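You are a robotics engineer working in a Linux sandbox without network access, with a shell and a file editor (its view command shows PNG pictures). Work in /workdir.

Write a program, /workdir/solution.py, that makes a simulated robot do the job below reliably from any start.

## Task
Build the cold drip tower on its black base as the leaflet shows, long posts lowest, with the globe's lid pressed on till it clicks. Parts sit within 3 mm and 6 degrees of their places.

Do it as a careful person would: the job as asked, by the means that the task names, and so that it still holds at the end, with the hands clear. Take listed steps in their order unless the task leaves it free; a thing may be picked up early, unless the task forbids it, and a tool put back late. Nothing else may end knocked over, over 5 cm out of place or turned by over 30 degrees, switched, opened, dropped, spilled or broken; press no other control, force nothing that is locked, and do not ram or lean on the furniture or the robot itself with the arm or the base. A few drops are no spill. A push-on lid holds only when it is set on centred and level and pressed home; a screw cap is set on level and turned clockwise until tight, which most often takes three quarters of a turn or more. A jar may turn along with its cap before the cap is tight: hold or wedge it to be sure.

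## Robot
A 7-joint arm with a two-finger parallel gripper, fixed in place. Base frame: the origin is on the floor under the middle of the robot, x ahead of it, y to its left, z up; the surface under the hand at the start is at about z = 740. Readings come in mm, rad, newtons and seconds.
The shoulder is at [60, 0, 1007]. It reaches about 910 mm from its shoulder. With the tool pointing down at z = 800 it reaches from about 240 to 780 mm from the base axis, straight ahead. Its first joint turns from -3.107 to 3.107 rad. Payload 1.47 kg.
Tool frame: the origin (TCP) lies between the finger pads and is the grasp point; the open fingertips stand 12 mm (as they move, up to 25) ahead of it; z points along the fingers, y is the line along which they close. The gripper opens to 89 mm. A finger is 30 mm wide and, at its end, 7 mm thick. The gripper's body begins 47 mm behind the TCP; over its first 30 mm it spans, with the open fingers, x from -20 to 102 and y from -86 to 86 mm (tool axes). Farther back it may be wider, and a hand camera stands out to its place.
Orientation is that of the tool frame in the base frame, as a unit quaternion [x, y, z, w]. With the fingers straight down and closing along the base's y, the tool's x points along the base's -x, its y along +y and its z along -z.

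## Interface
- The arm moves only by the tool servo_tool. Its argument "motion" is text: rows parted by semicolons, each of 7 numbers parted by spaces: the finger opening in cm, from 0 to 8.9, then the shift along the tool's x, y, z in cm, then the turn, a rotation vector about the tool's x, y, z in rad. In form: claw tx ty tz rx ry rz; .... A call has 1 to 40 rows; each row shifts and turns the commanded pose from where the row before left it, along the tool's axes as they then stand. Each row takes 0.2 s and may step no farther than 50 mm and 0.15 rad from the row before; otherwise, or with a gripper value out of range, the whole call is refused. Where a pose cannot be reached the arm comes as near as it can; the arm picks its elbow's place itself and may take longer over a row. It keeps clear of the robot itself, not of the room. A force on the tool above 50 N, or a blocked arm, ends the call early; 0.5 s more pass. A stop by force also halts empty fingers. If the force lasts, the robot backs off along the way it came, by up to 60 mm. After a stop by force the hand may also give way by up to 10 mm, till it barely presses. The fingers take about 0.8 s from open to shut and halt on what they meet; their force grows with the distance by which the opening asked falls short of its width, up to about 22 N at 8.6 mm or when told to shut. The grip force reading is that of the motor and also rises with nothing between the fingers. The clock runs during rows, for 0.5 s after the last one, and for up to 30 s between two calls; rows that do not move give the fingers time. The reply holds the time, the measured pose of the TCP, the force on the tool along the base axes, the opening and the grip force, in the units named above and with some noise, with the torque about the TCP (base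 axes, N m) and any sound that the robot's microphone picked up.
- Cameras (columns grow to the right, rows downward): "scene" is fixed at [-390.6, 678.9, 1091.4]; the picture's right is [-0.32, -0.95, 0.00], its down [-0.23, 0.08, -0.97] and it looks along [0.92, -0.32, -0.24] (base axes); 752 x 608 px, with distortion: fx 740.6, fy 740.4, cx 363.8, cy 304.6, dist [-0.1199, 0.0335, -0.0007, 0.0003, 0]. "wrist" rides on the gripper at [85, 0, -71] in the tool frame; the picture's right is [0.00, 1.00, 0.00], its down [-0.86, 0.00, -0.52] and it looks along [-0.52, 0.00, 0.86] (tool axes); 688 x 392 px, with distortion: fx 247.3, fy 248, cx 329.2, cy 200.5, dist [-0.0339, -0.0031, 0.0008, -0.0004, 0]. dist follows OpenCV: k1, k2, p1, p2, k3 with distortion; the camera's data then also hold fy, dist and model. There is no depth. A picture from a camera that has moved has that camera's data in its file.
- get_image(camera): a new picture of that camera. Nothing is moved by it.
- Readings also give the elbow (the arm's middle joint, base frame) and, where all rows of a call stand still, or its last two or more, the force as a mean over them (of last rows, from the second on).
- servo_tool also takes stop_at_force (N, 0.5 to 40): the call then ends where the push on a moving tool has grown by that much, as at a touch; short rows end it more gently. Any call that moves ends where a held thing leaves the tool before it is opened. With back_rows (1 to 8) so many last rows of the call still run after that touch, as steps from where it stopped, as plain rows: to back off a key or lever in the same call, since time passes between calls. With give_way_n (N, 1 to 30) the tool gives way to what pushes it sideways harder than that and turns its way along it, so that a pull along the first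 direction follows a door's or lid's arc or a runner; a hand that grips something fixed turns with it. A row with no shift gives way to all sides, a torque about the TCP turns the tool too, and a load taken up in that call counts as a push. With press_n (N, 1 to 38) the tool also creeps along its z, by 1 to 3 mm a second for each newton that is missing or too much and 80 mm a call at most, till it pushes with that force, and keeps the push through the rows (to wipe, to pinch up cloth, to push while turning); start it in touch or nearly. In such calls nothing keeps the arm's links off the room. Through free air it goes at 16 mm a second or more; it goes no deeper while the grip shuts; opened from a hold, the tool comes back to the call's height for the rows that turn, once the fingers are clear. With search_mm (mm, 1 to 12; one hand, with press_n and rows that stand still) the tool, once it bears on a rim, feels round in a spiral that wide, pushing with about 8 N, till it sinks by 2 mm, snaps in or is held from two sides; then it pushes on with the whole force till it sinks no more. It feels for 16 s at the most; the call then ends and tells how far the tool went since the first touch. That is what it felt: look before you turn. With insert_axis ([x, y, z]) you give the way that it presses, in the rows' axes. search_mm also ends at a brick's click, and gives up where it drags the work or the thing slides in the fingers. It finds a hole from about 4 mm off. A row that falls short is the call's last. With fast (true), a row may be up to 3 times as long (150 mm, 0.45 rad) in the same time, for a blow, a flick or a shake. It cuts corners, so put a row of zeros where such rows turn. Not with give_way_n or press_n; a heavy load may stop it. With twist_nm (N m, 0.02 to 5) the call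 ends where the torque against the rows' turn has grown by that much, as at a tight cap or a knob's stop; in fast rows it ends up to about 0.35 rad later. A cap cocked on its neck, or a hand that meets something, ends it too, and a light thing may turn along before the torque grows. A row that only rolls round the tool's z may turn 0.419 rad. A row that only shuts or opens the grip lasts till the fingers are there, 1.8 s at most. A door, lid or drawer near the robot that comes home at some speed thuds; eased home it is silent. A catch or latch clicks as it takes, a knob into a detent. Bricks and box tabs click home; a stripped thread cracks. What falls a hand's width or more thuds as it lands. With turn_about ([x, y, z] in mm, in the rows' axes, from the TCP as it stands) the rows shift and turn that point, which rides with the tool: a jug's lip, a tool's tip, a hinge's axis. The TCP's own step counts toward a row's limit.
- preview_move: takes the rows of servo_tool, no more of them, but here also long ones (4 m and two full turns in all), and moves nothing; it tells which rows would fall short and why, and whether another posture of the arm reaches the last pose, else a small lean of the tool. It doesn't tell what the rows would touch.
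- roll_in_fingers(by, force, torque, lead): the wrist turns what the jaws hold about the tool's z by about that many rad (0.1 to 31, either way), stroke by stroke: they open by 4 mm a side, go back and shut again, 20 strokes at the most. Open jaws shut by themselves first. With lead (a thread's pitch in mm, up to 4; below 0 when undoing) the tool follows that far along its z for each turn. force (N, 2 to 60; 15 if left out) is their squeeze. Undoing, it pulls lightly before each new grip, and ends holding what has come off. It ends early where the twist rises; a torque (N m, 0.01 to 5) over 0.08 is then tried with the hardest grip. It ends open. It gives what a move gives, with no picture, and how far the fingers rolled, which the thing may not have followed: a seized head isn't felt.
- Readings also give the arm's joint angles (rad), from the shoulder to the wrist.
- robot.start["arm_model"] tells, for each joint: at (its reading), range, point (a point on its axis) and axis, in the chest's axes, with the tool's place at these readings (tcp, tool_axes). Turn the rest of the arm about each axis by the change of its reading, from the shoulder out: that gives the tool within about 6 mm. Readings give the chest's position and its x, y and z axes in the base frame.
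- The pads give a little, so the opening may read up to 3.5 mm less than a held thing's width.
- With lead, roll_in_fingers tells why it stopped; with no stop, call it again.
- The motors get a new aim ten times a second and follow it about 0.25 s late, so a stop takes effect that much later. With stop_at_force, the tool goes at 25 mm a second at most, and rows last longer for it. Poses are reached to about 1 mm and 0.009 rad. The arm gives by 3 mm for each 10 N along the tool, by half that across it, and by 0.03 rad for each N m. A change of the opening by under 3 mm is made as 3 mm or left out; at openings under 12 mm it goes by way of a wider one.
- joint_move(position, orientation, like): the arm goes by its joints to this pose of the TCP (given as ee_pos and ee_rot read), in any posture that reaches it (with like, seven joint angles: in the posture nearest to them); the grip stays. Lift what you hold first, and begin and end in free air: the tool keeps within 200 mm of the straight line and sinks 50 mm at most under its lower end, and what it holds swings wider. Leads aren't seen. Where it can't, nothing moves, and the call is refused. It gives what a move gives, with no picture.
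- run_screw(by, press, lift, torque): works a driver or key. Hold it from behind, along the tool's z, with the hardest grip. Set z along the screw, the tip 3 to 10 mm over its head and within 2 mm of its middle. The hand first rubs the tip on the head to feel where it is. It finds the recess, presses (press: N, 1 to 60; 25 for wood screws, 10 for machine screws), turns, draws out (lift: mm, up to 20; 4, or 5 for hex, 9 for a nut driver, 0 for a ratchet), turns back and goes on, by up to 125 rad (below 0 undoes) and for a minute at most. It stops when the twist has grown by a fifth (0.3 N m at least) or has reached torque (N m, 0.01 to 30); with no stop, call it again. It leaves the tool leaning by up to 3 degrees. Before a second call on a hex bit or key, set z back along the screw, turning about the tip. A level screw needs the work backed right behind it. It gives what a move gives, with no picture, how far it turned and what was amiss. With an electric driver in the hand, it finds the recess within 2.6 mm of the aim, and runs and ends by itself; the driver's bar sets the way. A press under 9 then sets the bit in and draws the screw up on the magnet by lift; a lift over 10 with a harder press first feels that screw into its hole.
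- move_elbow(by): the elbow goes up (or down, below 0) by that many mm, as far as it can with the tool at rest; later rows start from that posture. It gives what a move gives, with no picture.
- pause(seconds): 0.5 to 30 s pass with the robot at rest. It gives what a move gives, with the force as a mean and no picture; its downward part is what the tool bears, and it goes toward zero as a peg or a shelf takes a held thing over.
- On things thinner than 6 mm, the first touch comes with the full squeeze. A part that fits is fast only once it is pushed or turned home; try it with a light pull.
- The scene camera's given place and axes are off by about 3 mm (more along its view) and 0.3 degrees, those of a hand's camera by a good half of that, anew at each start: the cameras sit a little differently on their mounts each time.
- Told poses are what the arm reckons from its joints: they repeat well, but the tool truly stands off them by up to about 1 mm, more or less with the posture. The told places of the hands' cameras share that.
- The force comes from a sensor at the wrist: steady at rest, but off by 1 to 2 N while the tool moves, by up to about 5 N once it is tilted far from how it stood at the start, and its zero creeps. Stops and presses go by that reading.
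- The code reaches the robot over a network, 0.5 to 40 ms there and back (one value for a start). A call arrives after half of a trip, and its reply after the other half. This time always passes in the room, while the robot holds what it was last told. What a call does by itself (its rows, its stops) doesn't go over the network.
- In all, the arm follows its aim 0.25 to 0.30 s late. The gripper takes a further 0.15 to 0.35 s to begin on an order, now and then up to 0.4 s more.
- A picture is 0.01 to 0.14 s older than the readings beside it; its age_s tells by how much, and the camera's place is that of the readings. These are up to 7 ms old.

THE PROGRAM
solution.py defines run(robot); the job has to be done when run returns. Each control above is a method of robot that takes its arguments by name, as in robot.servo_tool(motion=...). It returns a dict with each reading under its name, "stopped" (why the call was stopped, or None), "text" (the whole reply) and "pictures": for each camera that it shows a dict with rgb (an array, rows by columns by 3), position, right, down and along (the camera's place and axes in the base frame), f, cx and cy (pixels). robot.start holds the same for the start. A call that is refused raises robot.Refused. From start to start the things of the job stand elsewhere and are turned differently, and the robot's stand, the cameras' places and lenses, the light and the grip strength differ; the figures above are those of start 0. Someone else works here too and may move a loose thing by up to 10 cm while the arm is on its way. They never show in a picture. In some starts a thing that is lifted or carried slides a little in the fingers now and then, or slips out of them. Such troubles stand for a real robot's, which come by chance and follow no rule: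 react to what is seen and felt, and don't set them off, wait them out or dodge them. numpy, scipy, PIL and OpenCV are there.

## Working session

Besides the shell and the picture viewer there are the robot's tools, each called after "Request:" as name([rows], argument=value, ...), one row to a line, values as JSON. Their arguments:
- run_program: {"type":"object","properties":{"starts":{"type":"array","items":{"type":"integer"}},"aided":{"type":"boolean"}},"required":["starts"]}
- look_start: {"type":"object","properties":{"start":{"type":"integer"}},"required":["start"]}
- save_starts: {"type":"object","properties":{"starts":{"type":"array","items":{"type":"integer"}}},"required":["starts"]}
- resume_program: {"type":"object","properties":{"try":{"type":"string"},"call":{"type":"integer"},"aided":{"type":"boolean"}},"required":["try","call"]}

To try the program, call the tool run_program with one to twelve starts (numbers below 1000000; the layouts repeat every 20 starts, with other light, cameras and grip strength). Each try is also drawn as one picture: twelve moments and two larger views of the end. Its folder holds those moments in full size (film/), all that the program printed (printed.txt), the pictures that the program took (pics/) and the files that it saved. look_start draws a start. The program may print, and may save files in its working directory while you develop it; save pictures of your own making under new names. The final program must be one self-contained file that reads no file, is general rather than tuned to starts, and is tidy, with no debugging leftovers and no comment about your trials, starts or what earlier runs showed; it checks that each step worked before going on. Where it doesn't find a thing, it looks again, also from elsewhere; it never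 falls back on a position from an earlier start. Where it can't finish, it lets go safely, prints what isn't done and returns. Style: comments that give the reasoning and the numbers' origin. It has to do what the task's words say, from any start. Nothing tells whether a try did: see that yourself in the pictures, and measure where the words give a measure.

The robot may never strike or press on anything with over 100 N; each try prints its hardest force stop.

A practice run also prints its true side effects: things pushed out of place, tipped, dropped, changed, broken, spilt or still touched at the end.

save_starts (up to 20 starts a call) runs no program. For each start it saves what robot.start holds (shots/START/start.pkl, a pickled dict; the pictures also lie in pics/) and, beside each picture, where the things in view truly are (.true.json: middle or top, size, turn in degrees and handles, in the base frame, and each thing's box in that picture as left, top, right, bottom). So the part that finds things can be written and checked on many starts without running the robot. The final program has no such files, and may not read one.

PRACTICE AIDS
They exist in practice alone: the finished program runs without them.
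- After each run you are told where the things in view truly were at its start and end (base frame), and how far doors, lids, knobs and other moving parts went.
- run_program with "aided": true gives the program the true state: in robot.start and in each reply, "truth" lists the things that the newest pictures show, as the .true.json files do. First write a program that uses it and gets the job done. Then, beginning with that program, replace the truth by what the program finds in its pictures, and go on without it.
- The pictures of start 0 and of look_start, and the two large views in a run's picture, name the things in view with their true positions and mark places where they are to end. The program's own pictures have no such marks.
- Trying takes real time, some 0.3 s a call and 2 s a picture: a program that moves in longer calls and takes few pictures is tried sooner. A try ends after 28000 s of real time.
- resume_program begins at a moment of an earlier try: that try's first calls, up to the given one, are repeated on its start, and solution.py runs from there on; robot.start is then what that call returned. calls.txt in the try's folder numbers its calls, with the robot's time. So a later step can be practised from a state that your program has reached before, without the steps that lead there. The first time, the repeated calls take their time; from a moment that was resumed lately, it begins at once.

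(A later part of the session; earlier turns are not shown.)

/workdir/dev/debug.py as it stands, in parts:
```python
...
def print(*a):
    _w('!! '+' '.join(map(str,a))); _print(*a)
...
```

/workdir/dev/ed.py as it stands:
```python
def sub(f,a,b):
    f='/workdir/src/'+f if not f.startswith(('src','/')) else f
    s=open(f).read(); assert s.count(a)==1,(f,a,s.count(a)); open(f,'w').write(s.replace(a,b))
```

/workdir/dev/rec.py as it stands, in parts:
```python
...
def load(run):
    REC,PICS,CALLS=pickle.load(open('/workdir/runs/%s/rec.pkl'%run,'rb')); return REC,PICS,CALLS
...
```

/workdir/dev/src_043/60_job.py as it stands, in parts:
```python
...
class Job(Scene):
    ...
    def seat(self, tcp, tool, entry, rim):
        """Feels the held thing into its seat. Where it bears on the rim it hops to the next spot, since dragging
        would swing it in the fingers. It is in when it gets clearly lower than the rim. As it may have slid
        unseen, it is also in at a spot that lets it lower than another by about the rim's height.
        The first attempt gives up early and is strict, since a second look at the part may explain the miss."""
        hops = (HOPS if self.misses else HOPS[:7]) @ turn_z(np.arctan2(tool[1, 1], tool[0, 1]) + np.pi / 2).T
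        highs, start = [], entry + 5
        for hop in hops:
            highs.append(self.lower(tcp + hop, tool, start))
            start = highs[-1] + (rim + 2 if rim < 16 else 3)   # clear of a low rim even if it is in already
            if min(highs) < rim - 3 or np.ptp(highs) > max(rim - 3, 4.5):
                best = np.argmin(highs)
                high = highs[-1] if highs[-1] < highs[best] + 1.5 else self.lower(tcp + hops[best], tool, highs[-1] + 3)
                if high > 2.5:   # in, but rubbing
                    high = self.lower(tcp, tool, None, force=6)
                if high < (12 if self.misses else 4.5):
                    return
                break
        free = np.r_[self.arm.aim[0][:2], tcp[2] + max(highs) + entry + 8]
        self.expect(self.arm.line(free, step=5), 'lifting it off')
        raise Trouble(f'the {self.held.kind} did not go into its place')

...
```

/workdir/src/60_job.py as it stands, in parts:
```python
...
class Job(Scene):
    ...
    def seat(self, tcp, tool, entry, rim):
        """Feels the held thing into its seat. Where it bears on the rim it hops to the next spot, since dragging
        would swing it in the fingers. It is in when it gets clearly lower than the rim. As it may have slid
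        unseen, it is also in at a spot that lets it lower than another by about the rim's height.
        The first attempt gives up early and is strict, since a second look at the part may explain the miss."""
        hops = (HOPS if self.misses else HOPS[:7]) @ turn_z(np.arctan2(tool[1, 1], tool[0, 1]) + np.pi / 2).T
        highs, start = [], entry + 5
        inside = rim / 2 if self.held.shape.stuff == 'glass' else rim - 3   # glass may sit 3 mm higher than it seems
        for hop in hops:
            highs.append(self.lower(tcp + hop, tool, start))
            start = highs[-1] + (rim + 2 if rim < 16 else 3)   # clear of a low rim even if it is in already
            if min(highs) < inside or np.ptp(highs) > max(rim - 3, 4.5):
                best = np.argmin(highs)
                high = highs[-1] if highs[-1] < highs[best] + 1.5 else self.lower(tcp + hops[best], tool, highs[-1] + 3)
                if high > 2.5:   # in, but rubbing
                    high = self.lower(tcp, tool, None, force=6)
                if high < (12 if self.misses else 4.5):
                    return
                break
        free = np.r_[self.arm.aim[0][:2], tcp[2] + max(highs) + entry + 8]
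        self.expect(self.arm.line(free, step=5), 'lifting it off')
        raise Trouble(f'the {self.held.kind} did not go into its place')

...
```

```bash
cd /workdir && python3 - <<'E'
import sys; sys.path.insert(0,'dev')
from ed import sub
J='src/60_job.py'
sub(J,'''        inside = rim / 2 if self.held.shape.stuff == 'glass' else rim - 3   # glass may sit 3 mm higher than it seems
''','')
sub(J,"if min(highs) < inside or np.ptp","if min(highs) < rim - 3 or np.ptp")
sub(J,'''                if high < (12 if self.misses else 4.5):
''','''                if high < 4.5 or (self.misses and high < min(max(rim, *highs) - 0.6 * rim, 12)):
''')
E
sed -n '/def seat/,/did not go/p' src/60_job.py; sh dev/final.sh; python3 dev/lint.py solution.py | grep -v "unused local"; cp solution.py dev/final_044.py
```

```text
    def seat(self, tcp, tool, entry, rim):
        """Feels the held thing into its seat. Where it bears on the rim it hops to the next spot, since dragging
        would swing it in the fingers. It is in when it gets clearly lower than the rim. As it may have slid
        unseen, it is also in at a spot that lets it lower than another by about the rim's height.
        The first attempt gives up early and is strict, since a second look at the part may explain the miss."""
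        hops = (HOPS if self.misses else HOPS[:7]) @ turn_z(np.arctan2(tool[1, 1], tool[0, 1]) + np.pi / 2).T
        highs, start = [], entry + 5
        for hop in hops:
            highs.append(self.lower(tcp + hop, tool, start))
            start = highs[-1] + (rim + 2 if rim < 16 else 3)   # clear of a low rim even if it is in already
            if min(highs) < rim - 3 or np.ptp(highs) > max(rim - 3, 4.5):
                best = np.argmin(highs)
                high = highs[-1] if highs[-1] < highs[best] + 1.5 else self.lower(tcp + hops[best], tool, highs[-1] + 3)
                if high > 2.5:   # in, but rubbing
                    high = self.lower(tcp, tool, None, force=6)
                if high < 4.5 or (self.misses and high < min(max(rim, *highs) - 0.6 * rim, 12)):
                    return
                break
        free = np.r_[self.arm.aim[0][:2], tcp[2] + max(highs) + entry + 8]
        self.expect(self.arm.line(free, step=5), 'lifting it off')
        raise Trouble(f'the {self.held.kind} did not go into its place')
2162 lines
unused globals []
unused methods []
unread attrs set()
long []
```

Request:
run_program(starts=[500,501,502,503,504,505,506,507,508,509,510,511])

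```text
start 500: the program ran to its end; ended at 580 s after 325 calls; force stops 0; side effects: none; picture: runs/044_start500/film.png
truly, at the start (base frame, mm): tower base middle [493.0, 338.0, 754.0], turned 66.0 degrees; small carafe middle [784.0, 105.0, 777.0], turned -47.0 degrees; long post middle [114.0, 545.0, 809.0], turned -45.0 degrees; long post middle [156.0, 588.0, 809.0], turned -45.0 degrees; long post middle [199.0, 630.0, 809.0], turned -45.0 degrees; tower plate middle [223.0, 389.0, 746.0], turned 11.0 degrees; short post middle [156.0, 503.0, 791.0], turned -45.0 degrees; short post middle [199.0, 545.0, 791.0], turned -45.0 degrees; short post middle [241.0, 588.0, 791.0], turned -45.0 degrees; tower plate middle [381.0, 544.0, 746.0], turned -108.0 degrees; grounds cylinder middle [314.0, 227.0, 777.0], turned -146.0 degrees; filter disc middle [678.0, 7.0, 757.0], turned 58.0 degrees; drip spreader middle [716.0, 277.0, 748.0], turned -22.0 degrees; water globe middle [672.0, 167.0, 788.0], turned -108.0 degrees; drip valve rod middle [711.0, 67.0, 794.0], turned -45.0 degrees; globe lid middle [572.0, 18.0, 749.0], turned 157.0 degrees
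truly, at the end (base frame, mm): tower base middle [493.0, 338.0, 754.0], turned 66.0 degrees; small carafe middle [494.0, 339.0, 793.0], turned 9.0 degrees; long post middle [538.0, 371.0, 815.0], turned -90.0 degrees; long post middle [443.0, 361.0, 815.0], turned -80.0 degrees; long post middle [499.0, 283.0, 815.0], turned -109.0 degrees; tower plate middle [494.0, 339.0, 940.0], turned -54.0 degrees; short post middle [539.0, 371.0, 905.0], turned -90.0 degrees; short post middle [443.0, 362.0, 905.0], turned -129.0 degrees; short post middle [499.0, 284.0, 905.0], turned -40.0 degrees; tower plate middle [493.0, 338.0, 858.0], turned -175.0 degrees; grounds cylinder middle [493.0, 338.0, 873.0], turned -151.0 degrees; filter disc middle [493.0, 338.0, 884.0], turned 84.0 degrees; drip spreader middle [494.0, 339.0, 912.0], turned -7.0 degrees; water globe middle [493.0, 338.0, 973.0], turned -92.0 degrees; drip valve rod middle [494.0, 339.0, 1000.0], turned -23.0 degrees; globe lid middle [493.0, 338.0, 1023.0], turned -167.0 degrees
Setback: the rod slipped out of the fingers while lifting it
The tower is built.

start 501: the program ran to its end; ended at 708 s after 365 calls; force stops 0; side effects: none; picture: runs/044_start501/film.png
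truly, at the start (base frame, mm): tower base middle [381.0, 323.0, 754.0], turned -21.0 degrees; small carafe middle [645.0, 200.0, 777.0], turned 82.0 degrees; long post middle [78.0, 581.0, 809.0], turned -45.0 degrees; long post middle [121.0, 623.0, 809.0], turned -45.0 degrees; long post middle [163.0, 665.0, 809.0], turned -45.0 degrees; tower plate middle [168.0, 421.0, 746.0], turned 44.0 degrees; short post middle [121.0, 538.0, 791.0], turned -45.0 degrees; short post middle [163.0, 581.0, 791.0], turned -45.0 degrees; short post middle [206.0, 623.0, 791.0], turned -45.0 degrees; tower plate middle [383.0, 657.0, 746.0], turned -25.0 degrees; grounds cylinder middle [555.0, 411.0, 777.0], turned 48.0 degrees; filter disc middle [539.0, 55.0, 757.0], turned 60.0 degrees; drip spreader middle [732.0, 128.0, 748.0], turned -49.0 degrees; water globe middle [580.0, 291.0, 801.0], turned -45.0 degrees; drip valve rod middle [675.0, 103.0, 794.0], turned -45.0 degrees; globe lid middle [478.0, 116.0, 749.0], turned 21.0 degrees
truly, at the end (base frame, mm): tower base middle [381.0, 323.0, 754.0], turned -21.0 degrees; small carafe middle [382.0, 324.0, 793.0], turned 111.0 degrees; long post middle [401.0, 376.0, 816.0], turned -85.0 degrees; long post middle [327.0, 314.0, 815.0], turned -75.0 degrees; tower plate middle [381.0, 324.0, 940.0], turned -20.0 degrees; short post middle [417.0, 281.0, 905.0], turned -156.0 degrees; short post middle [326.0, 314.0, 905.0], turned 10.0 degrees; short post middle [401.0, 376.0, 905.0], turned -75.0 degrees; tower plate middle [381.0, 324.0, 858.0], turned -141.0 degrees; grounds cylinder middle [381.0, 324.0, 873.0], turned 57.0 degrees; filter disc middle [381.0, 325.0, 884.0], turned 127.0 degrees; drip spreader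 middle [382.0, 325.0, 912.0], turned 5.0 degrees; water globe middle [381.0, 325.0, 973.0], turned -26.0 degrees; drip valve rod middle [382.0, 325.0, 1000.0], turned -5.0 degrees; globe lid middle [381.0, 325.0, 1023.0], turned 51.0 degrees
Setback: the long post slid 20 mm in the fingers
Setback: the short post slipped out of the fingers while on the way
The tower is built.

start 502: the program ran to its end; ended at 561 s after 302 calls; force stops 0; side effects: none; picture: runs/044_start502/film.png
truly, at the start (base frame, mm): tower base middle [492.0, 409.0, 754.0], turned -57.0 degrees; small carafe middle [805.0, 229.0, 777.0], turned -110.0 degrees; long post middle [149.0, 581.0, 809.0], turned -45.0 degrees; long post middle [192.0, 623.0, 809.0], turned -45.0 degrees; long post middle [234.0, 665.0, 809.0], turned -45.0 degrees; tower plate middle [268.0, 332.0, 746.0], turned 150.0 degrees; short post middle [192.0, 538.0, 791.0], turned -45.0 degrees; short post middle [234.0, 581.0, 791.0], turned -45.0 degrees; short post middle [276.0, 623.0, 791.0], turned -45.0 degrees; tower plate middle [420.0, 625.0, 746.0], turned -39.0 degrees; grounds cylinder middle [572.0, 23.0, 777.0], turned 97.0 degrees; filter disc middle [395.0, 234.0, 757.0], turned -120.0 degrees; drip spreader middle [710.0, 37.0, 748.0], turned 88.0 degrees; water globe middle [658.0, 160.0, 788.0], turned 97.0 degrees; drip valve rod middle [746.0, 103.0, 794.0], turned -45.0 degrees; globe lid middle [496.0, 110.0, 749.0], turned -124.0 degrees
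truly, at the end (base frame, mm): tower base middle [492.0, 409.0, 754.0], turned -57.0 degrees; small carafe middle [491.0, 409.0, 793.0], turned -47.0 degrees; long post middle [538.0, 439.0, 815.0], turned -82.0 degrees; long post middle [443.0, 434.0, 815.0], turned -72.0 degrees; long post middle [495.0, 354.0, 815.0], turned -122.0 degrees; tower plate middle [492.0, 409.0, 940.0], turned -177.0 degrees; short post middle [495.0, 354.0, 905.0], turned -52.0 degrees; short post middle [539.0, 439.0, 905.0], turned -73.0 degrees; short post middle [443.0, 435.0, 905.0], turned -122.0 degrees; tower plate middle [492.0, 409.0, 858.0], turned -177.0 degrees; grounds cylinder middle [491.0, 409.0, 873.0], turned 141.0 degrees; filter disc middle [492.0, 410.0, 884.0], turned -89.0 degrees; drip spreader middle [491.0, 409.0, 912.0], turned 142.0 degrees; water globe middle [492.0, 409.0, 973.0], turned 130.0 degrees; drip valve rod middle [491.0, 409.0, 1001.0], turned -12.0 degrees; globe lid middle [492.0, 409.0, 1024.0], turned -150.0 degrees
Setback: the disc was not where it had been seen
The tower is built.

start 503: the program ran to its end; ended at 852 s after 454 calls; force stops 0; side effects: none; picture: runs/044_start503/film.png
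truly, at the start (base frame, mm): tower base middle [408.0, 207.0, 754.0], turned -170.0 degrees; small carafe middle [792.0, 85.0, 777.0], turned 23.0 degrees; long post middle [149.0, 510.0, 809.0], turned -45.0 degrees; long post middle [192.0, 552.0, 809.0], turned -45.0 degrees; long post middle [234.0, 595.0, 809.0], turned -45.0 degrees; tower plate middle [291.0, 398.0, 746.0], turned 32.0 degrees; short post middle [192.0, 467.0, 791.0], turned -45.0 degrees; short post middle [234.0, 510.0, 791.0], turned -45.0 degrees; short post middle [276.0, 552.0, 791.0], turned -45.0 degrees; tower plate middle [482.0, 471.0, 746.0], turned 54.0 degrees; grounds cylinder middle [557.0, 295.0, 777.0], turned -103.0 degrees; filter disc middle [500.0, 74.0, 757.0], turned -117.0 degrees; drip spreader middle [588.0, -53.0, 748.0], turned 85.0 degrees; water globe middle [655.0, 54.0, 778.0], turned -31.0 degrees; drip valve rod middle [746.0, 32.0, 794.0], turned -45.0 degrees; globe lid middle [768.0, -24.0, 749.0], turned -120.0 degrees
truly, at the end (base frame, mm): tower base middle [408.0, 207.0, 754.0], turned -170.0 degrees; small carafe middle [409.0, 207.0, 793.0], turned 4.0 degrees; long post middle [450.0, 243.0, 815.0], turned -93.0 degrees; long post middle [356.0, 226.0, 815.0], turned -104.0 degrees; long post middle [417.0, 153.0, 815.0], turned -152.0 degrees; tower plate middle [408.0, 208.0, 940.0], turned -50.0 degrees; short post middle [451.0, 243.0, 905.0], turned -85.0 degrees; short post middle [356.0, 226.0, 905.0], turned -114.0 degrees; short post middle [418.0, 153.0, 905.0], turned -35.0 degrees; tower plate middle [408.0, 208.0, 858.0], turned 70.0 degrees; grounds cylinder middle [407.0, 208.0, 873.0], turned -103.0 degrees; filter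 disc middle [408.0, 208.0, 884.0], turned -97.0 degrees; drip spreader middle [408.0, 208.0, 912.0], turned 125.0 degrees; water globe middle [408.0, 207.0, 973.0], turned 12.0 degrees; drip valve rod middle [409.0, 208.0, 1000.0], turned -11.0 degrees; globe lid middle [408.0, 207.0, 1023.0], turned -135.0 degrees
Setback: the long post slid 16 mm in the fingers
Setback: the long post slid 16 mm in the fingers
Setback: the long post slipped out of the fingers while on the way
Setback: the long post did not go into its place
Setback: the rod slipped out of the fingers while lifting it
The tower is built.

start 504: the program ran to its end; ended at 612 s after 332 calls; force stops 0; side effects: none; picture: runs/044_start504/film.png
truly, at the start (base frame, mm): tower base middle [534.0, 232.0, 754.0], turned -60.0 degrees; small carafe middle [823.0, -110.0, 777.0], turned 65.0 degrees; long post middle [184.0, 475.0, 809.0], turned -45.0 degrees; long post middle [227.0, 517.0, 809.0], turned -45.0 degrees; long post middle [269.0, 559.0, 809.0], turned -45.0 degrees; tower plate middle [362.0, 338.0, 746.0], turned -47.0 degrees; short post middle [227.0, 432.0, 791.0], turned -45.0 degrees; short post middle [269.0, 475.0, 791.0], turned -45.0 degrees; short post middle [312.0, 517.0, 791.0], turned -45.0 degrees; tower plate middle [511.0, 553.0, 746.0], turned 7.0 degrees; drip spreader middle [457.0, 107.0, 748.0], turned -138.0 degrees; water globe middle [607.0, 405.0, 788.0], turned -76.0 degrees; drip valve rod middle [782.0, -3.0, 794.0], turned -45.0 degrees; globe lid middle [530.0, 19.0, 749.0], turned 156.0 degrees; bung middle [32.0, 690.0, 754.0], turned -45.0 degrees; small hoop middle [-77.0, 637.0, 748.0], turned -45.0 degrees
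truly, at the end (base frame, mm): tower base middle [534.0, 232.0, 754.0], turned -60.0 degrees; small carafe middle [536.0, 231.0, 793.0], turned 54.0 degrees; long post middle [583.0, 259.0, 816.0], turned -96.0 degrees; long post middle [487.0, 260.0, 815.0], turned -66.0 degrees; long post middle [534.0, 176.0, 815.0], turned -116.0 degrees; tower plate middle [535.0, 232.0, 940.0], turned -61.0 degrees; short post middle [583.0, 259.0, 905.0], turned -86.0 degrees; short post middle [487.0, 260.0, 905.0], turned -125.0 degrees; short post middle [534.0, 176.0, 905.0], turned -34.0 degrees; tower plate middle [535.0, 232.0, 858.0], turned -61.0 degrees; grounds cylinder middle [534.0, 231.0, 873.0], turned -6.0 degrees; filter disc middle [535.0, 232.0, 884.0], turned -106.0 degrees; drip spreader middle [534.0, 231.0, 912.0], turned -118.0 degrees; water globe middle [535.0, 232.0, 973.0], turned -66.0 degrees; drip valve rod middle [534.0, 232.0, 1000.0], turned -25.0 degrees; globe lid middle [535.0, 232.0, 1023.0], turned -174.0 degrees
The tower is built.

start 505: the program ran to its end; ended at 780 s after 411 calls; force stops 0; side effects: tower short0 on the floor; picture: runs/044_start505/film.png
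truly, at the start (base frame, mm): tower base middle [565.0, 12.0, 754.0], turned 18.0 degrees; small carafe middle [425.0, -195.0, 777.0], turned -15.0 degrees; long post middle [416.0, 455.0, 809.0], turned -90.0 degrees; long post middle [476.0, 455.0, 809.0], turned -90.0 degrees; long post middle [536.0, 455.0, 809.0], turned -90.0 degrees; tower plate middle [433.0, 224.0, 746.0], turned -75.0 degrees; short post middle [416.0, 395.0, 791.0], turned -90.0 degrees; short post middle [476.0, 395.0, 791.0], turned -90.0 degrees; short post middle [536.0, 395.0, 791.0], turned -90.0 degrees; tower plate middle [667.0, 252.0, 746.0], turned -39.0 degrees; grounds cylinder middle [386.0, -297.0, 777.0], turned 41.0 degrees; filter disc middle [415.0, -44.0, 757.0], turned 44.0 degrees; drip spreader middle [605.0, -396.0, 748.0], turned -35.0 degrees; water globe middle [550.0, 209.0, 788.0], turned -119.0 degrees; drip valve rod middle [500.0, -305.0, 794.0], turned -90.0 degrees; globe lid middle [367.0, 40.0, 749.0], turned 174.0 degrees
truly, at the end (base frame, mm): tower base middle [565.0, 12.0, 754.0], turned 18.0 degrees; small carafe middle [566.0, 12.0, 793.0], turned 11.0 degrees; long post middle [548.0, 65.0, 816.0], turned -132.0 degrees; long post middle [529.0, -29.0, 816.0], turned -161.0 degrees; long post middle [620.0, 1.0, 816.0], turned -131.0 degrees; tower plate middle [433.0, 224.0, 746.0], turned -75.0 degrees; short post middle [620.0, 1.0, 905.0], turned -132.0 degrees; short post middle [548.0, 65.0, 905.0], turned -123.0 degrees; tower plate middle [566.0, 12.0, 858.0], turned -102.0 degrees; grounds cylinder middle [566.0, 13.0, 873.0], turned 80.0 degrees; filter disc middle [567.0, 13.0, 885.0], turned 96.0 degrees; drip spreader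 middle [567.0, 12.0, 912.0], turned -17.0 degrees; water globe middle [550.0, 209.0, 788.0], turned -119.0 degrees; drip valve rod middle [500.0, -305.0, 794.0], turned -90.0 degrees; globe lid middle [367.0, 40.0, 749.0], turned 174.0 degrees
Setback: the carafe was not where it had been seen
Setback: the short post slipped out of the fingers while on the way
Setback: the short post slipped out of the fingers while on the way
Setback: no short post is to be seen
Setback: no short post is to be seen
Setback: no short post is to be seen
Setback: no short post is to be seen
Setback: no short post is to be seen
Setback: no short post is to be seen
Setback: no short post is to be seen
Setback: no short post is to be seen
Setback: no short post is to be seen
Setback: no short post is to be seen
Setback: no short post is to be seen
Setback: no short post is to be seen
Not done. Not on the tower: short post, plate, globe, lid, rod. The lid has not clicked.

start 506: the program ran to its end; ended at 740 s after 364 calls; force stops 0; side effects: none; picture: runs/044_start506/film.png
truly, at the start (base frame, mm): tower base middle [526.0, -2.0, 754.0], turned -94.0 degrees; small carafe middle [589.0, -257.0, 777.0], turned 106.0 degrees; long post middle [466.0, 405.0, 809.0], turned -90.0 degrees; long post middle [526.0, 405.0, 809.0], turned -90.0 degrees; long post middle [586.0, 405.0, 809.0], turned -90.0 degrees; tower plate middle [456.0, 218.0, 746.0], turned -72.0 degrees; short post middle [466.0, 345.0, 791.0], turned -90.0 degrees; short post middle [526.0, 345.0, 791.0], turned -90.0 degrees; short post middle [586.0, 345.0, 791.0], turned -90.0 degrees; tower plate middle [725.0, 179.0, 746.0], turned -17.0 degrees; grounds cylinder middle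 [665.0, -49.0, 777.0], turned -94.0 degrees; filter disc middle [481.0, -336.0, 757.0], turned -127.0 degrees; drip spreader middle [650.0, -434.0, 748.0], turned 100.0 degrees; water globe middle [349.0, -165.0, 788.0], turned -37.0 degrees; drip valve rod middle [550.0, -355.0, 794.0], turned -90.0 degrees; globe lid middle [376.0, -16.0, 749.0], turned 27.0 degrees
truly, at the end (base frame, mm): tower base middle [526.0, -2.0, 754.0], turned -94.0 degrees; small carafe middle [527.0, -1.0, 793.0], turned 131.0 degrees; long post middle [581.0, -6.0, 815.0], turned -134.0 degrees; long post middle [502.0, 48.0, 815.0], turned -125.0 degrees; long post middle [495.0, -47.0, 815.0], turned -141.0 degrees; tower plate middle [527.0, -2.0, 940.0], turned 145.0 degrees; short post middle [581.0, -6.0, 905.0], turned -134.0 degrees; short post middle [503.0, 49.0, 905.0], turned -175.0 degrees; short post middle [495.0, -47.0, 905.0], turned -87.0 degrees; tower plate middle [526.0, -1.0, 858.0], turned -94.0 degrees; grounds cylinder middle [527.0, -1.0, 873.0], turned 64.0 degrees; filter disc middle [528.0, -2.0, 884.0], turned -86.0 degrees; drip spreader middle [527.0, -2.0, 912.0], turned 132.0 degrees; water globe middle [527.0, -2.0, 973.0], turned -17.0 degrees; drip valve rod middle [526.0, -1.0, 1000.0], turned -55.0 degrees; globe lid middle [527.0, -2.0, 1023.0], turned 9.0 degrees
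Setback: the cylinder slipped out of the fingers while lifting it
Setback: the lid was not where it had been seen
The tower is built.

start 507: the program ran to its end; ended at 677 s after 361 calls; force stops 0; side effects: none; picture: runs/044_start507/film.png
truly, at the start (base frame, mm): tower base middle [553.0, 434.0, 754.0], turned -6.0 degrees; small carafe middle [665.0, 192.0, 777.0], turned 22.0 degrees; long post middle [184.0, 616.0, 809.0], turned -45.0 degrees; long post middle [227.0, 658.0, 809.0], turned -45.0 degrees; long post middle [269.0, 701.0, 809.0], turned -45.0 degrees; tower plate middle [260.0, 451.0, 746.0], turned -43.0 degrees; short post middle [227.0, 574.0, 791.0], turned -45.0 degrees; short post middle [269.0, 616.0, 791.0], turned -45.0 degrees; short post middle [312.0, 658.0, 791.0], turned -45.0 degrees; tower plate middle [401.0, 601.0, 746.0], turned 41.0 degrees; grounds cylinder middle [372.0, 370.0, 777.0], turned -137.0 degrees; filter disc middle [824.0, 180.0, 757.0], turned 95.0 degrees; drip spreader middle [510.0, 186.0, 748.0], turned 84.0 degrees; water globe middle [687.0, 326.0, 801.0], turned -45.0 degrees; drip valve rod middle [781.0, 138.0, 794.0], turned -45.0 degrees; globe lid middle [581.0, 107.0, 749.0], turned -73.0 degrees
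truly, at the end (base frame, mm): tower base middle [553.0, 434.0, 754.0], turned -6.0 degrees; small carafe middle [554.0, 434.0, 793.0], turned 36.0 degrees; long post middle [559.0, 489.0, 815.0], turned -81.0 degrees; long post middle [503.0, 412.0, 815.0], turned -51.0 degrees; long post middle [598.0, 402.0, 815.0], turned -61.0 degrees; tower plate middle [554.0, 434.0, 940.0], turned -6.0 degrees; short post middle [559.0, 490.0, 905.0], turned -61.0 degrees; short post middle [503.0, 412.0, 905.0], turned -71.0 degrees; tower plate middle [553.0, 434.0, 858.0], turned -6.0 degrees; grounds cylinder middle [554.0, 434.0, 873.0], turned -143.0 degrees; filter disc middle [554.0, 434.0, 884.0], turned 148.0 degrees; drip spreader middle [554.0, 434.0, 912.0], turned 57.0 degrees; water globe middle [554.0, 435.0, 973.0], turned -31.0 degrees; drip valve rod middle [554.0, 435.0, 1001.0], turned -31.0 degrees; globe lid middle [554.0, 435.0, 1024.0], turned 11.0 degrees
Setback: the disc slid 10 mm in the fingers
The tower is built.

start 508: the program ran to its end; ended at 522 s after 300 calls; force stops 0; side effects: none; picture: runs/044_start508/film.png
truly, at the start (base frame, mm): tower base middle [358.0, 355.0, 754.0], turned -42.0 degrees; small carafe middle [479.0, 55.0, 777.0], turned -87.0 degrees; long post middle [43.0, 616.0, 809.0], turned -45.0 degrees; long post middle [86.0, 658.0, 809.0], turned -45.0 degrees; long post middle [128.0, 701.0, 809.0], turned -45.0 degrees; tower plate middle [140.0, 422.0, 746.0], turned -6.0 degrees; short post middle [86.0, 573.0, 791.0], turned -45.0 degrees; short post middle [128.0, 616.0, 791.0], turned -45.0 degrees; short post middle [170.0, 658.0, 791.0], turned -45.0 degrees; tower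 plate middle [297.0, 583.0, 746.0], turned 153.0 degrees; grounds cylinder middle [555.0, 154.0, 777.0], turned 151.0 degrees; filter disc middle [419.0, 223.0, 757.0], turned 124.0 degrees; drip spreader middle [589.0, 1.0, 748.0], turned -76.0 degrees; water globe middle [658.0, 265.0, 788.0], turned -157.0 degrees; drip valve rod middle [640.0, 138.0, 794.0], turned -45.0 degrees; globe lid middle [503.0, 516.0, 749.0], turned -57.0 degrees
truly, at the end (base frame, mm): tower base middle [358.0, 355.0, 754.0], turned -42.0 degrees; small carafe middle [358.0, 355.0, 793.0], turned -59.0 degrees; long post middle [395.0, 396.0, 816.0], turned -87.0 degrees; long post middle [304.0, 366.0, 816.0], turned -77.0 degrees; long post middle [376.0, 303.0, 816.0], turned -87.0 degrees; tower plate middle [358.0, 355.0, 940.0], turned -42.0 degrees; short post middle [375.0, 302.0, 905.0], turned -47.0 degrees; short post middle [395.0, 396.0, 905.0], turned -77.0 degrees; short post middle [303.0, 366.0, 905.0], turned -116.0 degrees; tower plate middle [358.0, 355.0, 858.0], turned 78.0 degrees; grounds cylinder middle [358.0, 355.0, 873.0], turned 180.0 degrees; filter disc middle [359.0, 356.0, 885.0], turned 130.0 degrees; drip spreader middle [358.0, 356.0, 912.0], turned -7.0 degrees; water globe middle [358.0, 355.0, 973.0], turned -129.0 degrees; drip valve rod middle [357.0, 355.0, 1000.0], turned -6.0 degrees; globe lid middle [358.0, 355.0, 1023.0], turned -110.0 degrees
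The tower is built.

start 509: the program ran to its end; ended at 649 s after 357 calls; force stops 0; side effects: none; picture: runs/044_start509/film.png
truly, at the start (base frame, mm): tower base middle [489.0, 403.0, 754.0], turned -45.0 degrees; small carafe middle [490.0, 131.0, 777.0], turned -79.0 degrees; long post middle [78.0, 581.0, 809.0], turned -45.0 degrees; long post middle [121.0, 623.0, 809.0], turned -45.0 degrees; long post middle [163.0, 665.0, 809.0], turned -45.0 degrees; tower plate middle [305.0, 284.0, 746.0], turned -152.0 degrees; short post middle [121.0, 538.0, 791.0], turned -45.0 degrees; short post middle [163.0, 581.0, 791.0], turned -45.0 degrees; short post middle [206.0, 623.0, 791.0], turned -45.0 degrees; tower plate middle [356.0, 553.0, 746.0], turned -138.0 degrees; grounds cylinder middle [669.0, 178.0, 777.0], turned 147.0 degrees; filter disc middle [759.0, 121.0, 757.0], turned -178.0 degrees; drip spreader middle [358.0, 137.0, 748.0], turned -32.0 degrees; water globe middle [580.0, 291.0, 801.0], turned -45.0 degrees; globe lid middle [516.0, 9.0, 749.0], turned -120.0 degrees; bung middle [-74.0, 796.0, 754.0], turned -45.0 degrees
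truly, at the end (base frame, mm): tower base middle [489.0, 403.0, 754.0], turned -45.0 degrees; small carafe middle [489.0, 403.0, 793.0], turned -54.0 degrees; long post middle [528.0, 442.0, 816.0], turned -106.0 degrees; long post middle [436.0, 417.0, 815.0], turned -70.0 degrees; long post middle [504.0, 349.0, 815.0], turned -100.0 degrees; tower plate middle [490.0, 403.0, 940.0], turned -165.0 degrees; short post middle [529.0, 443.0, 905.0], turned -80.0 degrees; short post middle [436.0, 417.0, 905.0], turned -120.0 degrees; short post middle [504.0, 350.0, 905.0], turned -40.0 degrees; tower plate middle [489.0, 403.0, 858.0], turned -165.0 degrees; grounds cylinder middle [489.0, 404.0, 873.0], turned 152.0 degrees; filter disc middle [489.0, 405.0, 884.0], turned -143.0 degrees; drip spreader middle [489.0, 403.0, 912.0], turned -7.0 degrees; water globe middle [490.0, 403.0, 973.0], turned -70.0 degrees; drip valve rod middle [490.0, 404.0, 1000.0], turned -10.0 degrees; globe lid middle [490.0, 403.0, 1023.0], turned -135.0 degrees
Setback: the long post slipped out of the fingers while on the way
The tower is built.

start 510: the program ran to its end; ended at 514 s after 288 calls; force stops 0; side effects: none; picture: runs/044_start510/film.png
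truly, at the start (base frame, mm): tower base middle [453.0, 398.0, 754.0], turned -29.0 degrees; small carafe middle [684.0, 212.0, 777.0], turned 59.0 degrees; long post middle [78.0, 581.0, 809.0], turned -45.0 degrees; long post middle [121.0, 623.0, 809.0], turned -45.0 degrees; long post middle [163.0, 665.0, 809.0], turned -45.0 degrees; tower plate middle [151.0, 417.0, 746.0], turned -49.0 degrees; short post middle [121.0, 538.0, 791.0], turned -45.0 degrees; short post middle [163.0, 581.0, 791.0], turned -45.0 degrees; short post middle [206.0, 623.0, 791.0], turned -45.0 degrees; tower plate middle [288.0, 548.0, 746.0], turned 131.0 degrees; grounds cylinder middle [331.0, 271.0, 777.0], turned 141.0 degrees; filter disc middle [478.0, 52.0, 757.0], turned -64.0 degrees; drip spreader middle [535.0, 123.0, 748.0], turned -150.0 degrees; water globe middle [581.0, 291.0, 801.0], turned -45.0 degrees; drip valve rod middle [675.0, 103.0, 794.0], turned -45.0 degrees; globe lid middle [276.0, 338.0, 749.0], turned 22.0 degrees
truly, at the end (base frame, mm): tower base middle [453.0, 398.0, 754.0], turned -29.0 degrees; small carafe middle [454.0, 398.0, 793.0], turned 79.0 degrees; long post middle [480.0, 446.0, 815.0], turned -85.0 degrees; long post middle [398.0, 397.0, 815.0], turned -84.0 degrees; long post middle [482.0, 350.0, 815.0], turned -74.0 degrees; tower plate middle [453.0, 398.0, 940.0], turned -149.0 degrees; short post middle [481.0, 447.0, 905.0], turned -74.0 degrees; short post middle [398.0, 398.0, 905.0], turned -105.0 degrees; short post middle [482.0, 351.0, 905.0], turned -25.0 degrees; tower plate middle [453.0, 398.0, 858.0], turned 91.0 degrees; grounds cylinder middle [453.0, 398.0, 873.0], turned 141.0 degrees; filter disc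 middle [454.0, 398.0, 884.0], turned -34.0 degrees; drip spreader middle [454.0, 399.0, 912.0], turned -79.0 degrees; water globe middle [453.0, 399.0, 973.0], turned -34.0 degrees; drip valve rod middle [453.0, 399.0, 1000.0], turned -15.0 degrees; globe lid middle [453.0, 399.0, 1023.0], turned 2.0 degrees
The tower is built.

start 511: the program ran to its end; ended at 643 s after 344 calls; force stops 0; side effects: none; picture: runs/044_start511/film.png
truly, at the start (base frame, mm): tower base middle [376.0, 337.0, 754.0], turned 9.0 degrees; small carafe middle [585.0, 159.0, 777.0], turned 145.0 degrees; long post middle [114.0, 616.0, 809.0], turned -45.0 degrees; long post middle [156.0, 658.0, 809.0], turned -45.0 degrees; long post middle [199.0, 701.0, 809.0], turned -45.0 degrees; tower plate middle [215.0, 475.0, 746.0], turned -37.0 degrees; short post middle [156.0, 573.0, 791.0], turned -45.0 degrees; short post middle [199.0, 616.0, 791.0], turned -45.0 degrees; short post middle [241.0, 658.0, 791.0], turned -45.0 degrees; tower plate middle [494.0, 570.0, 746.0], turned 133.0 degrees; grounds cylinder middle [715.0, 261.0, 777.0], turned -17.0 degrees; filter disc middle [590.0, 388.0, 757.0], turned 5.0 degrees; drip spreader middle [715.0, 14.0, 748.0], turned -168.0 degrees; water globe middle [484.0, 505.0, 800.0], turned 86.0 degrees; drip valve rod middle [711.0, 138.0, 794.0], turned -45.0 degrees; globe lid middle [413.0, 150.0, 749.0], turned 145.0 degrees
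truly, at the end (base frame, mm): tower base middle [376.0, 337.0, 754.0], turned 9.0 degrees; small carafe middle [376.0, 337.0, 793.0], turned 169.0 degrees; long post middle [368.0, 391.0, 815.0], turned -77.0 degrees; long post middle [333.0, 302.0, 816.0], turned -56.0 degrees; long post middle [427.0, 317.0, 816.0], turned -117.0 degrees; tower plate middle [376.0, 337.0, 940.0], turned -111.0 degrees; short post middle [368.0, 392.0, 905.0], turned -46.0 degrees; short post middle [333.0, 303.0, 905.0], turned -77.0 degrees; short post middle [428.0, 316.0, 905.0], turned -117.0 degrees; tower plate middle [376.0, 337.0, 858.0], turned 129.0 degrees; grounds cylinder middle [376.0, 337.0, 873.0], turned 12.0 degrees; filter disc middle [375.0, 336.0, 884.0], turned -83.0 degrees; drip spreader middle [376.0, 337.0, 912.0], turned -120.0 degrees; water globe middle [376.0, 338.0, 973.0], turned 85.0 degrees; drip valve rod middle [375.0, 337.0, 1001.0], turned -6.0 degrees; globe lid middle [376.0, 337.0, 1024.0], turned 173.0 degrees
Setback: the disc slid 8 mm in the fingers
The tower is built.
```

```bash
cd /workdir; ls runs/044_start505 runs/044_start505/film; grep -n -i -E "left the tool|thud|slip" runs/044_start505/calls.txt | cut -c1-260 | head; python3 - <<'E'
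import cv2,numpy as np
ims=[]
for s in (501,507):
    im=cv2.imread(f'runs/044_start{s}/film.png'); h,w=im.shape[:2]; print(im.shape)
E
```

```text
runs/044_start505:
calls.txt
film
film.png
pics
printed.txt
solution.py

runs/044_start505/film:
00_0s.png
01_28s.png
02_78s.png
03_112s.png
04_141s.png
05_184s.png
06_254s.png
07_317s.png
08_397s.png
09_497s.png
10_654s.png
11_780s.png
(1000, 1280, 3)
(1000, 1280, 3)
```

View /workdir/runs/044_start505/film.png

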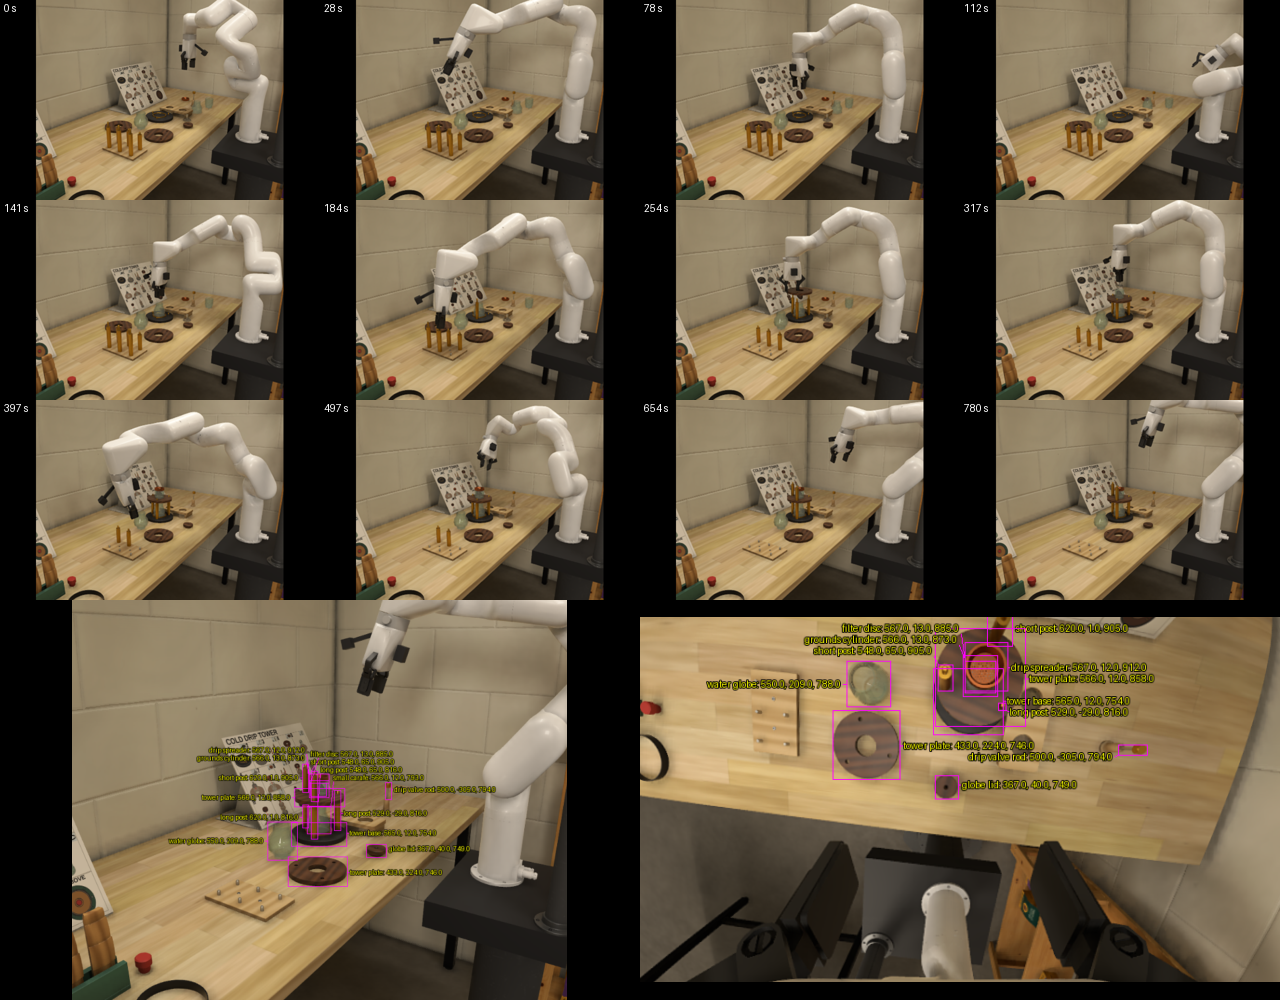

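```bash
cd /workdir && head -c 600 runs/044_start505/calls.txt; echo; awk '{print}' runs/044_start505/calls.txt | cut -c1-110 | sed -n '185,235p'; ls runs/044_start505/pics | head -5;  ls runs/044_start505/pics | wc -l
```

```text
1 1.0 s servo_tool
2 2.7 s move_elbow
3 10.2 s servo_tool
4 10.2 s get_image
5 13.2 s servo_tool
6 13.2 s get_image
7 16.0 s servo_tool
8 16.0 s get_image
9 18.5 s servo_tool
10 18.5 s get_image
11 21.5 s servo_tool
12 21.5 s get_image
13 24.5 s servo_tool
14 24.5 s get_image
15 27.7 s servo_tool
16 27.7 s get_image
17 30.7 s servo_tool
18 30.7 s get_image
19 33.7 s servo_tool
20 33.7 s get_image
21 36.7 s servo_tool
22 36.7 s get_image
23 39.5 s servo_tool
24 39.5 s get_image
25 48.4 s servo_tool
26 48.4 s get_image
27 53.2 s servo_tool
28 53.2 s get_image
29 58.0 s servo_tool
30 58.0 s get_i
185 355.1 s servo_tool
186 356.1 s servo_tool
187 357.0 s servo_tool
188 358.0 s servo_tool
189 360.6 s servo_tool
190 361.9 s servo_tool
191 363.7 s servo_tool
192 363.7 s get_image
193 365.7 s servo_tool
194 370.7 s servo_tool
195 370.7 s get_image
196 371.5 s servo_tool
197 374.0 s servo_tool
198 375.0 s servo_tool
199 375.9 s servo_tool
200 376.9 s servo_tool
201 378.2 s servo_tool
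202 379.6 s servo_tool
203 379.6 s get_image
204 382.4 s servo_tool
205 386.4 s servo_tool
206 388.4 s servo_tool
207 388.4 s get_image
208 393.2 s servo_tool
209 393.2 s get_image
210 396.8 s servo_tool
211 396.8 s get_image
212 399.6 s servo_tool
213 399.6 s get_image
214 404.6 s servo_tool
215 404.6 s get_image
216 409.6 s servo_tool
217 409.6 s get_image
218 413.2 s servo_tool
219 413.2 s get_image
220 417.0 s servo_tool
221 417.0 s get_image
222 420.0 s servo_tool
223 420.0 s get_image
224 423.0 s servo_tool
225 423.0 s get_image
226 426.2 s servo_tool
227 426.2 s get_image
228 429.2 s servo_tool
229 429.2 s get_image
230 432.2 s servo_tool
231 432.2 s get_image
232 435.2 s servo_tool
233 435.2 s get_image
234 438.0 s servo_tool
235 438.0 s get_image
000_scene.json
000_scene.png
000_wrist.json
000_wrist.png
005_wrist.json
290
```

```bash
cd /workdir && cut -c1-60 runs/044_start505/calls.txt | sed -n '236,300p' | awk '{printf "%s:%s:%s ", $1,$2,substr($4,1,3)}'; echo; python3 - <<'E'
import json,glob,numpy as np
for f in sorted(glob.glob('runs/044_start505/pics/*_wrist.json')):
    n=int(f.split('/')[-1][:3])
    if 190<=n<=300:
        j=json.load(open(f)); print(n,np.round(j['position']).astype(int),end='; ')
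E
```

```text
236:444.2:ser 237:444.2:get 238:449.0:ser 239:449.0:get 240:450.5:mov 241:453.9:ser 242:453.9:get 243:458.1:ser 244:458.1:get 245:461.1:ser 246:461.1:get 247:464.1:ser 248:464.1:get 249:467.3:ser 250:467.3:get 251:470.3:ser 252:470.3:get 253:473.3:ser 254:473.3:get 255:476.3:ser 256:476.3:get 257:479.1:ser 258:479.1:get 259:483.9:ser 260:483.9:get 261:489.1:ser 262:489.1:get 263:493.9:ser 264:493.9:get 265:496.5:ser 266:501.3:ser 267:501.3:get 268:502.1:ser 269:504.6:ser 270:506.2:ser 271:507.5:ser 272:507.5:get 273:512.9:ser 274:512.9:get 275:514.6:ser 276:515.6:ser 277:516.5:ser 278:519.8:ser 279:521.1:ser 280:522.9:ser 281:522.9:get 282:528.6:ser 283:529.9:ser 284:529.9:get 285:530.7:ser 286:533.2:ser 287:534.8:ser 288:536.1:ser 289:536.1:get 290:538.5:ser 291:542.9:ser 292:544.9:ser 293:544.9:get 294:550.1:ser 295:550.1:get 296:553.9:ser 297:553.9:get 298:558.7:ser 299:558.7:get 300:564.0:ser 
190 [ 470 -109  918]; 193 [ 652   11 1053]; 201 [ 653   11 1044]; 205 [ 671 -396  904]; 213 [ 679 -396  872]; 215 [ 637   36 1044]; 224 [ 629   33 1071]; 227 [472 461 946]; 236 [472 460 915]; 240 [317 508 932]; 242 [ 503  310 1008]; 245 [493 505 975]; 247 [ 398  421 1009]; 249 [ 478  160 1064]; 251 [ 636  -98 1102]; 253 [ 500   11 1132]; 255 [ 386 -250 1174]; 258 [ 467  -52 1173]; 260 [ 440  157 1173]; 262 [ 586  310 1183]; 264 [ 659  123 1183]; 266 [ 666  -80 1183]; 268 [ 608 -273 1183]; 270 [ 504 -420 1184]; 273 [ 480  160 1065]; 275 [ 507 -101 1102]; 278 [ 658 -134 1064]; 280 [ 448 -134 1173]; 282 [ 464   78 1172]; 284 [ 371  268 1173]; 286 [ 462  460 1184]; 289 [ 591  305 1183]; 291 [ 661  115 1183]; 293 [ 665  -86 1183]; 295 [ 614 -258 1184]; 297 [ 486 -138 1065]; 299 [ 630  127 1103]; 
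```

```bash
cd /workdir && python3 - <<'E'
import cv2,numpy as np,glob
out=[]
for s,c in ((501,None),(507,None)):
    ps=sorted(glob.glob(f'runs/044_start{s}/pics/*_wrist.png'))
    f=cv2.imread(sorted(glob.glob(f'runs/044_start{s}/film/*.png'))[-1]); print(f.shape)
    out.append(f[120:480,150:600])
cv2.imwrite('dev/t.png',cv2.resize(np.hstack(out),None,fx=1.5,fy=1.5,interpolation=cv2.INTER_CUBIC))
E
```

```text
(400, 640, 3)
(400, 640, 3)
```

View /workdir/dev/t.png

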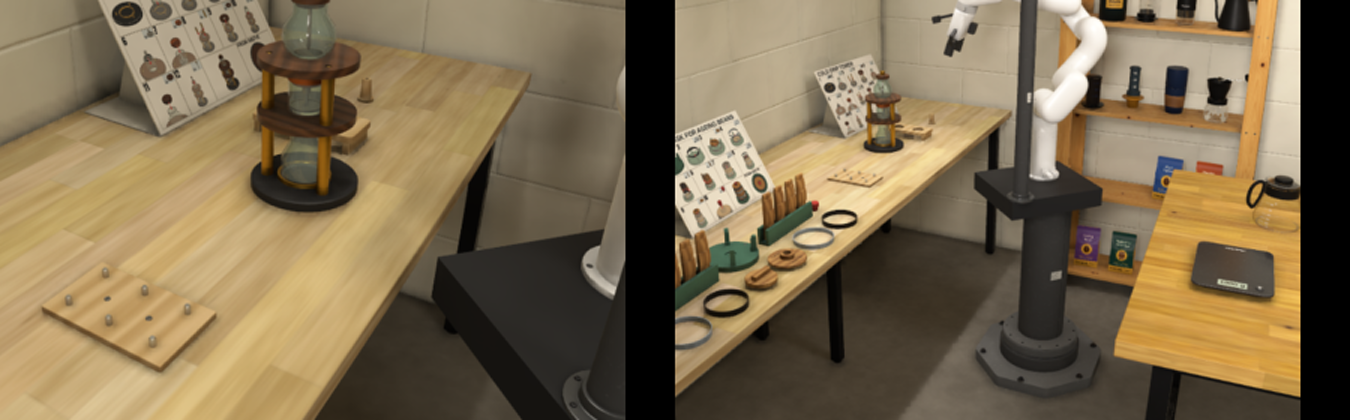

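```bash
cd /workdir && python3 - <<'E'
import cv2,numpy as np,glob,json
rows=[]
for s,base,zs in ((501,(381,323),(940,1000)),(507,(553,434),(1010,1075))):
    sel=[]
    for f in sorted(glob.glob(f'runs/044_start{s}/pics/*_wrist.json')):
        j=json.load(open(f)); p=np.array(j['position'])
        d=np.hypot(p[0]-base[0],p[1]-base[1])
        if d<190 and zs[0]<p[2]<zs[1]+30: sel.append(f)
    print(s,[f[-14:-11] for f in sel])
    rows.append(sel)
import pickle; pickle.dump(rows,open('dev/rows.pkl','wb'))
ims=[[cv2.resize(cv2.imread(f[:-4]+'png')[:330,130:560],None,fx=0.5,fy=0.5) for f in sel[-12:]] for sel in rows]
ims=[r+[np.zeros_like(r[0])]*(12-len(r)) for r in ims]
cv2.imwrite('dev/t.png',np.vstack([np.hstack(r[i:i+6]) for r in ims for i in (0,6)]))
E
```

```text
501 ['032', '034', '037', '051', '060', '073', '080', '116', '125', '137', '145', '157', '162', '295']
507 ['032', '034', '037', '213', '222', '235', '242', '252', '261', '273', '281', '292', '297', '309', '316', '322', '335', '340']
```

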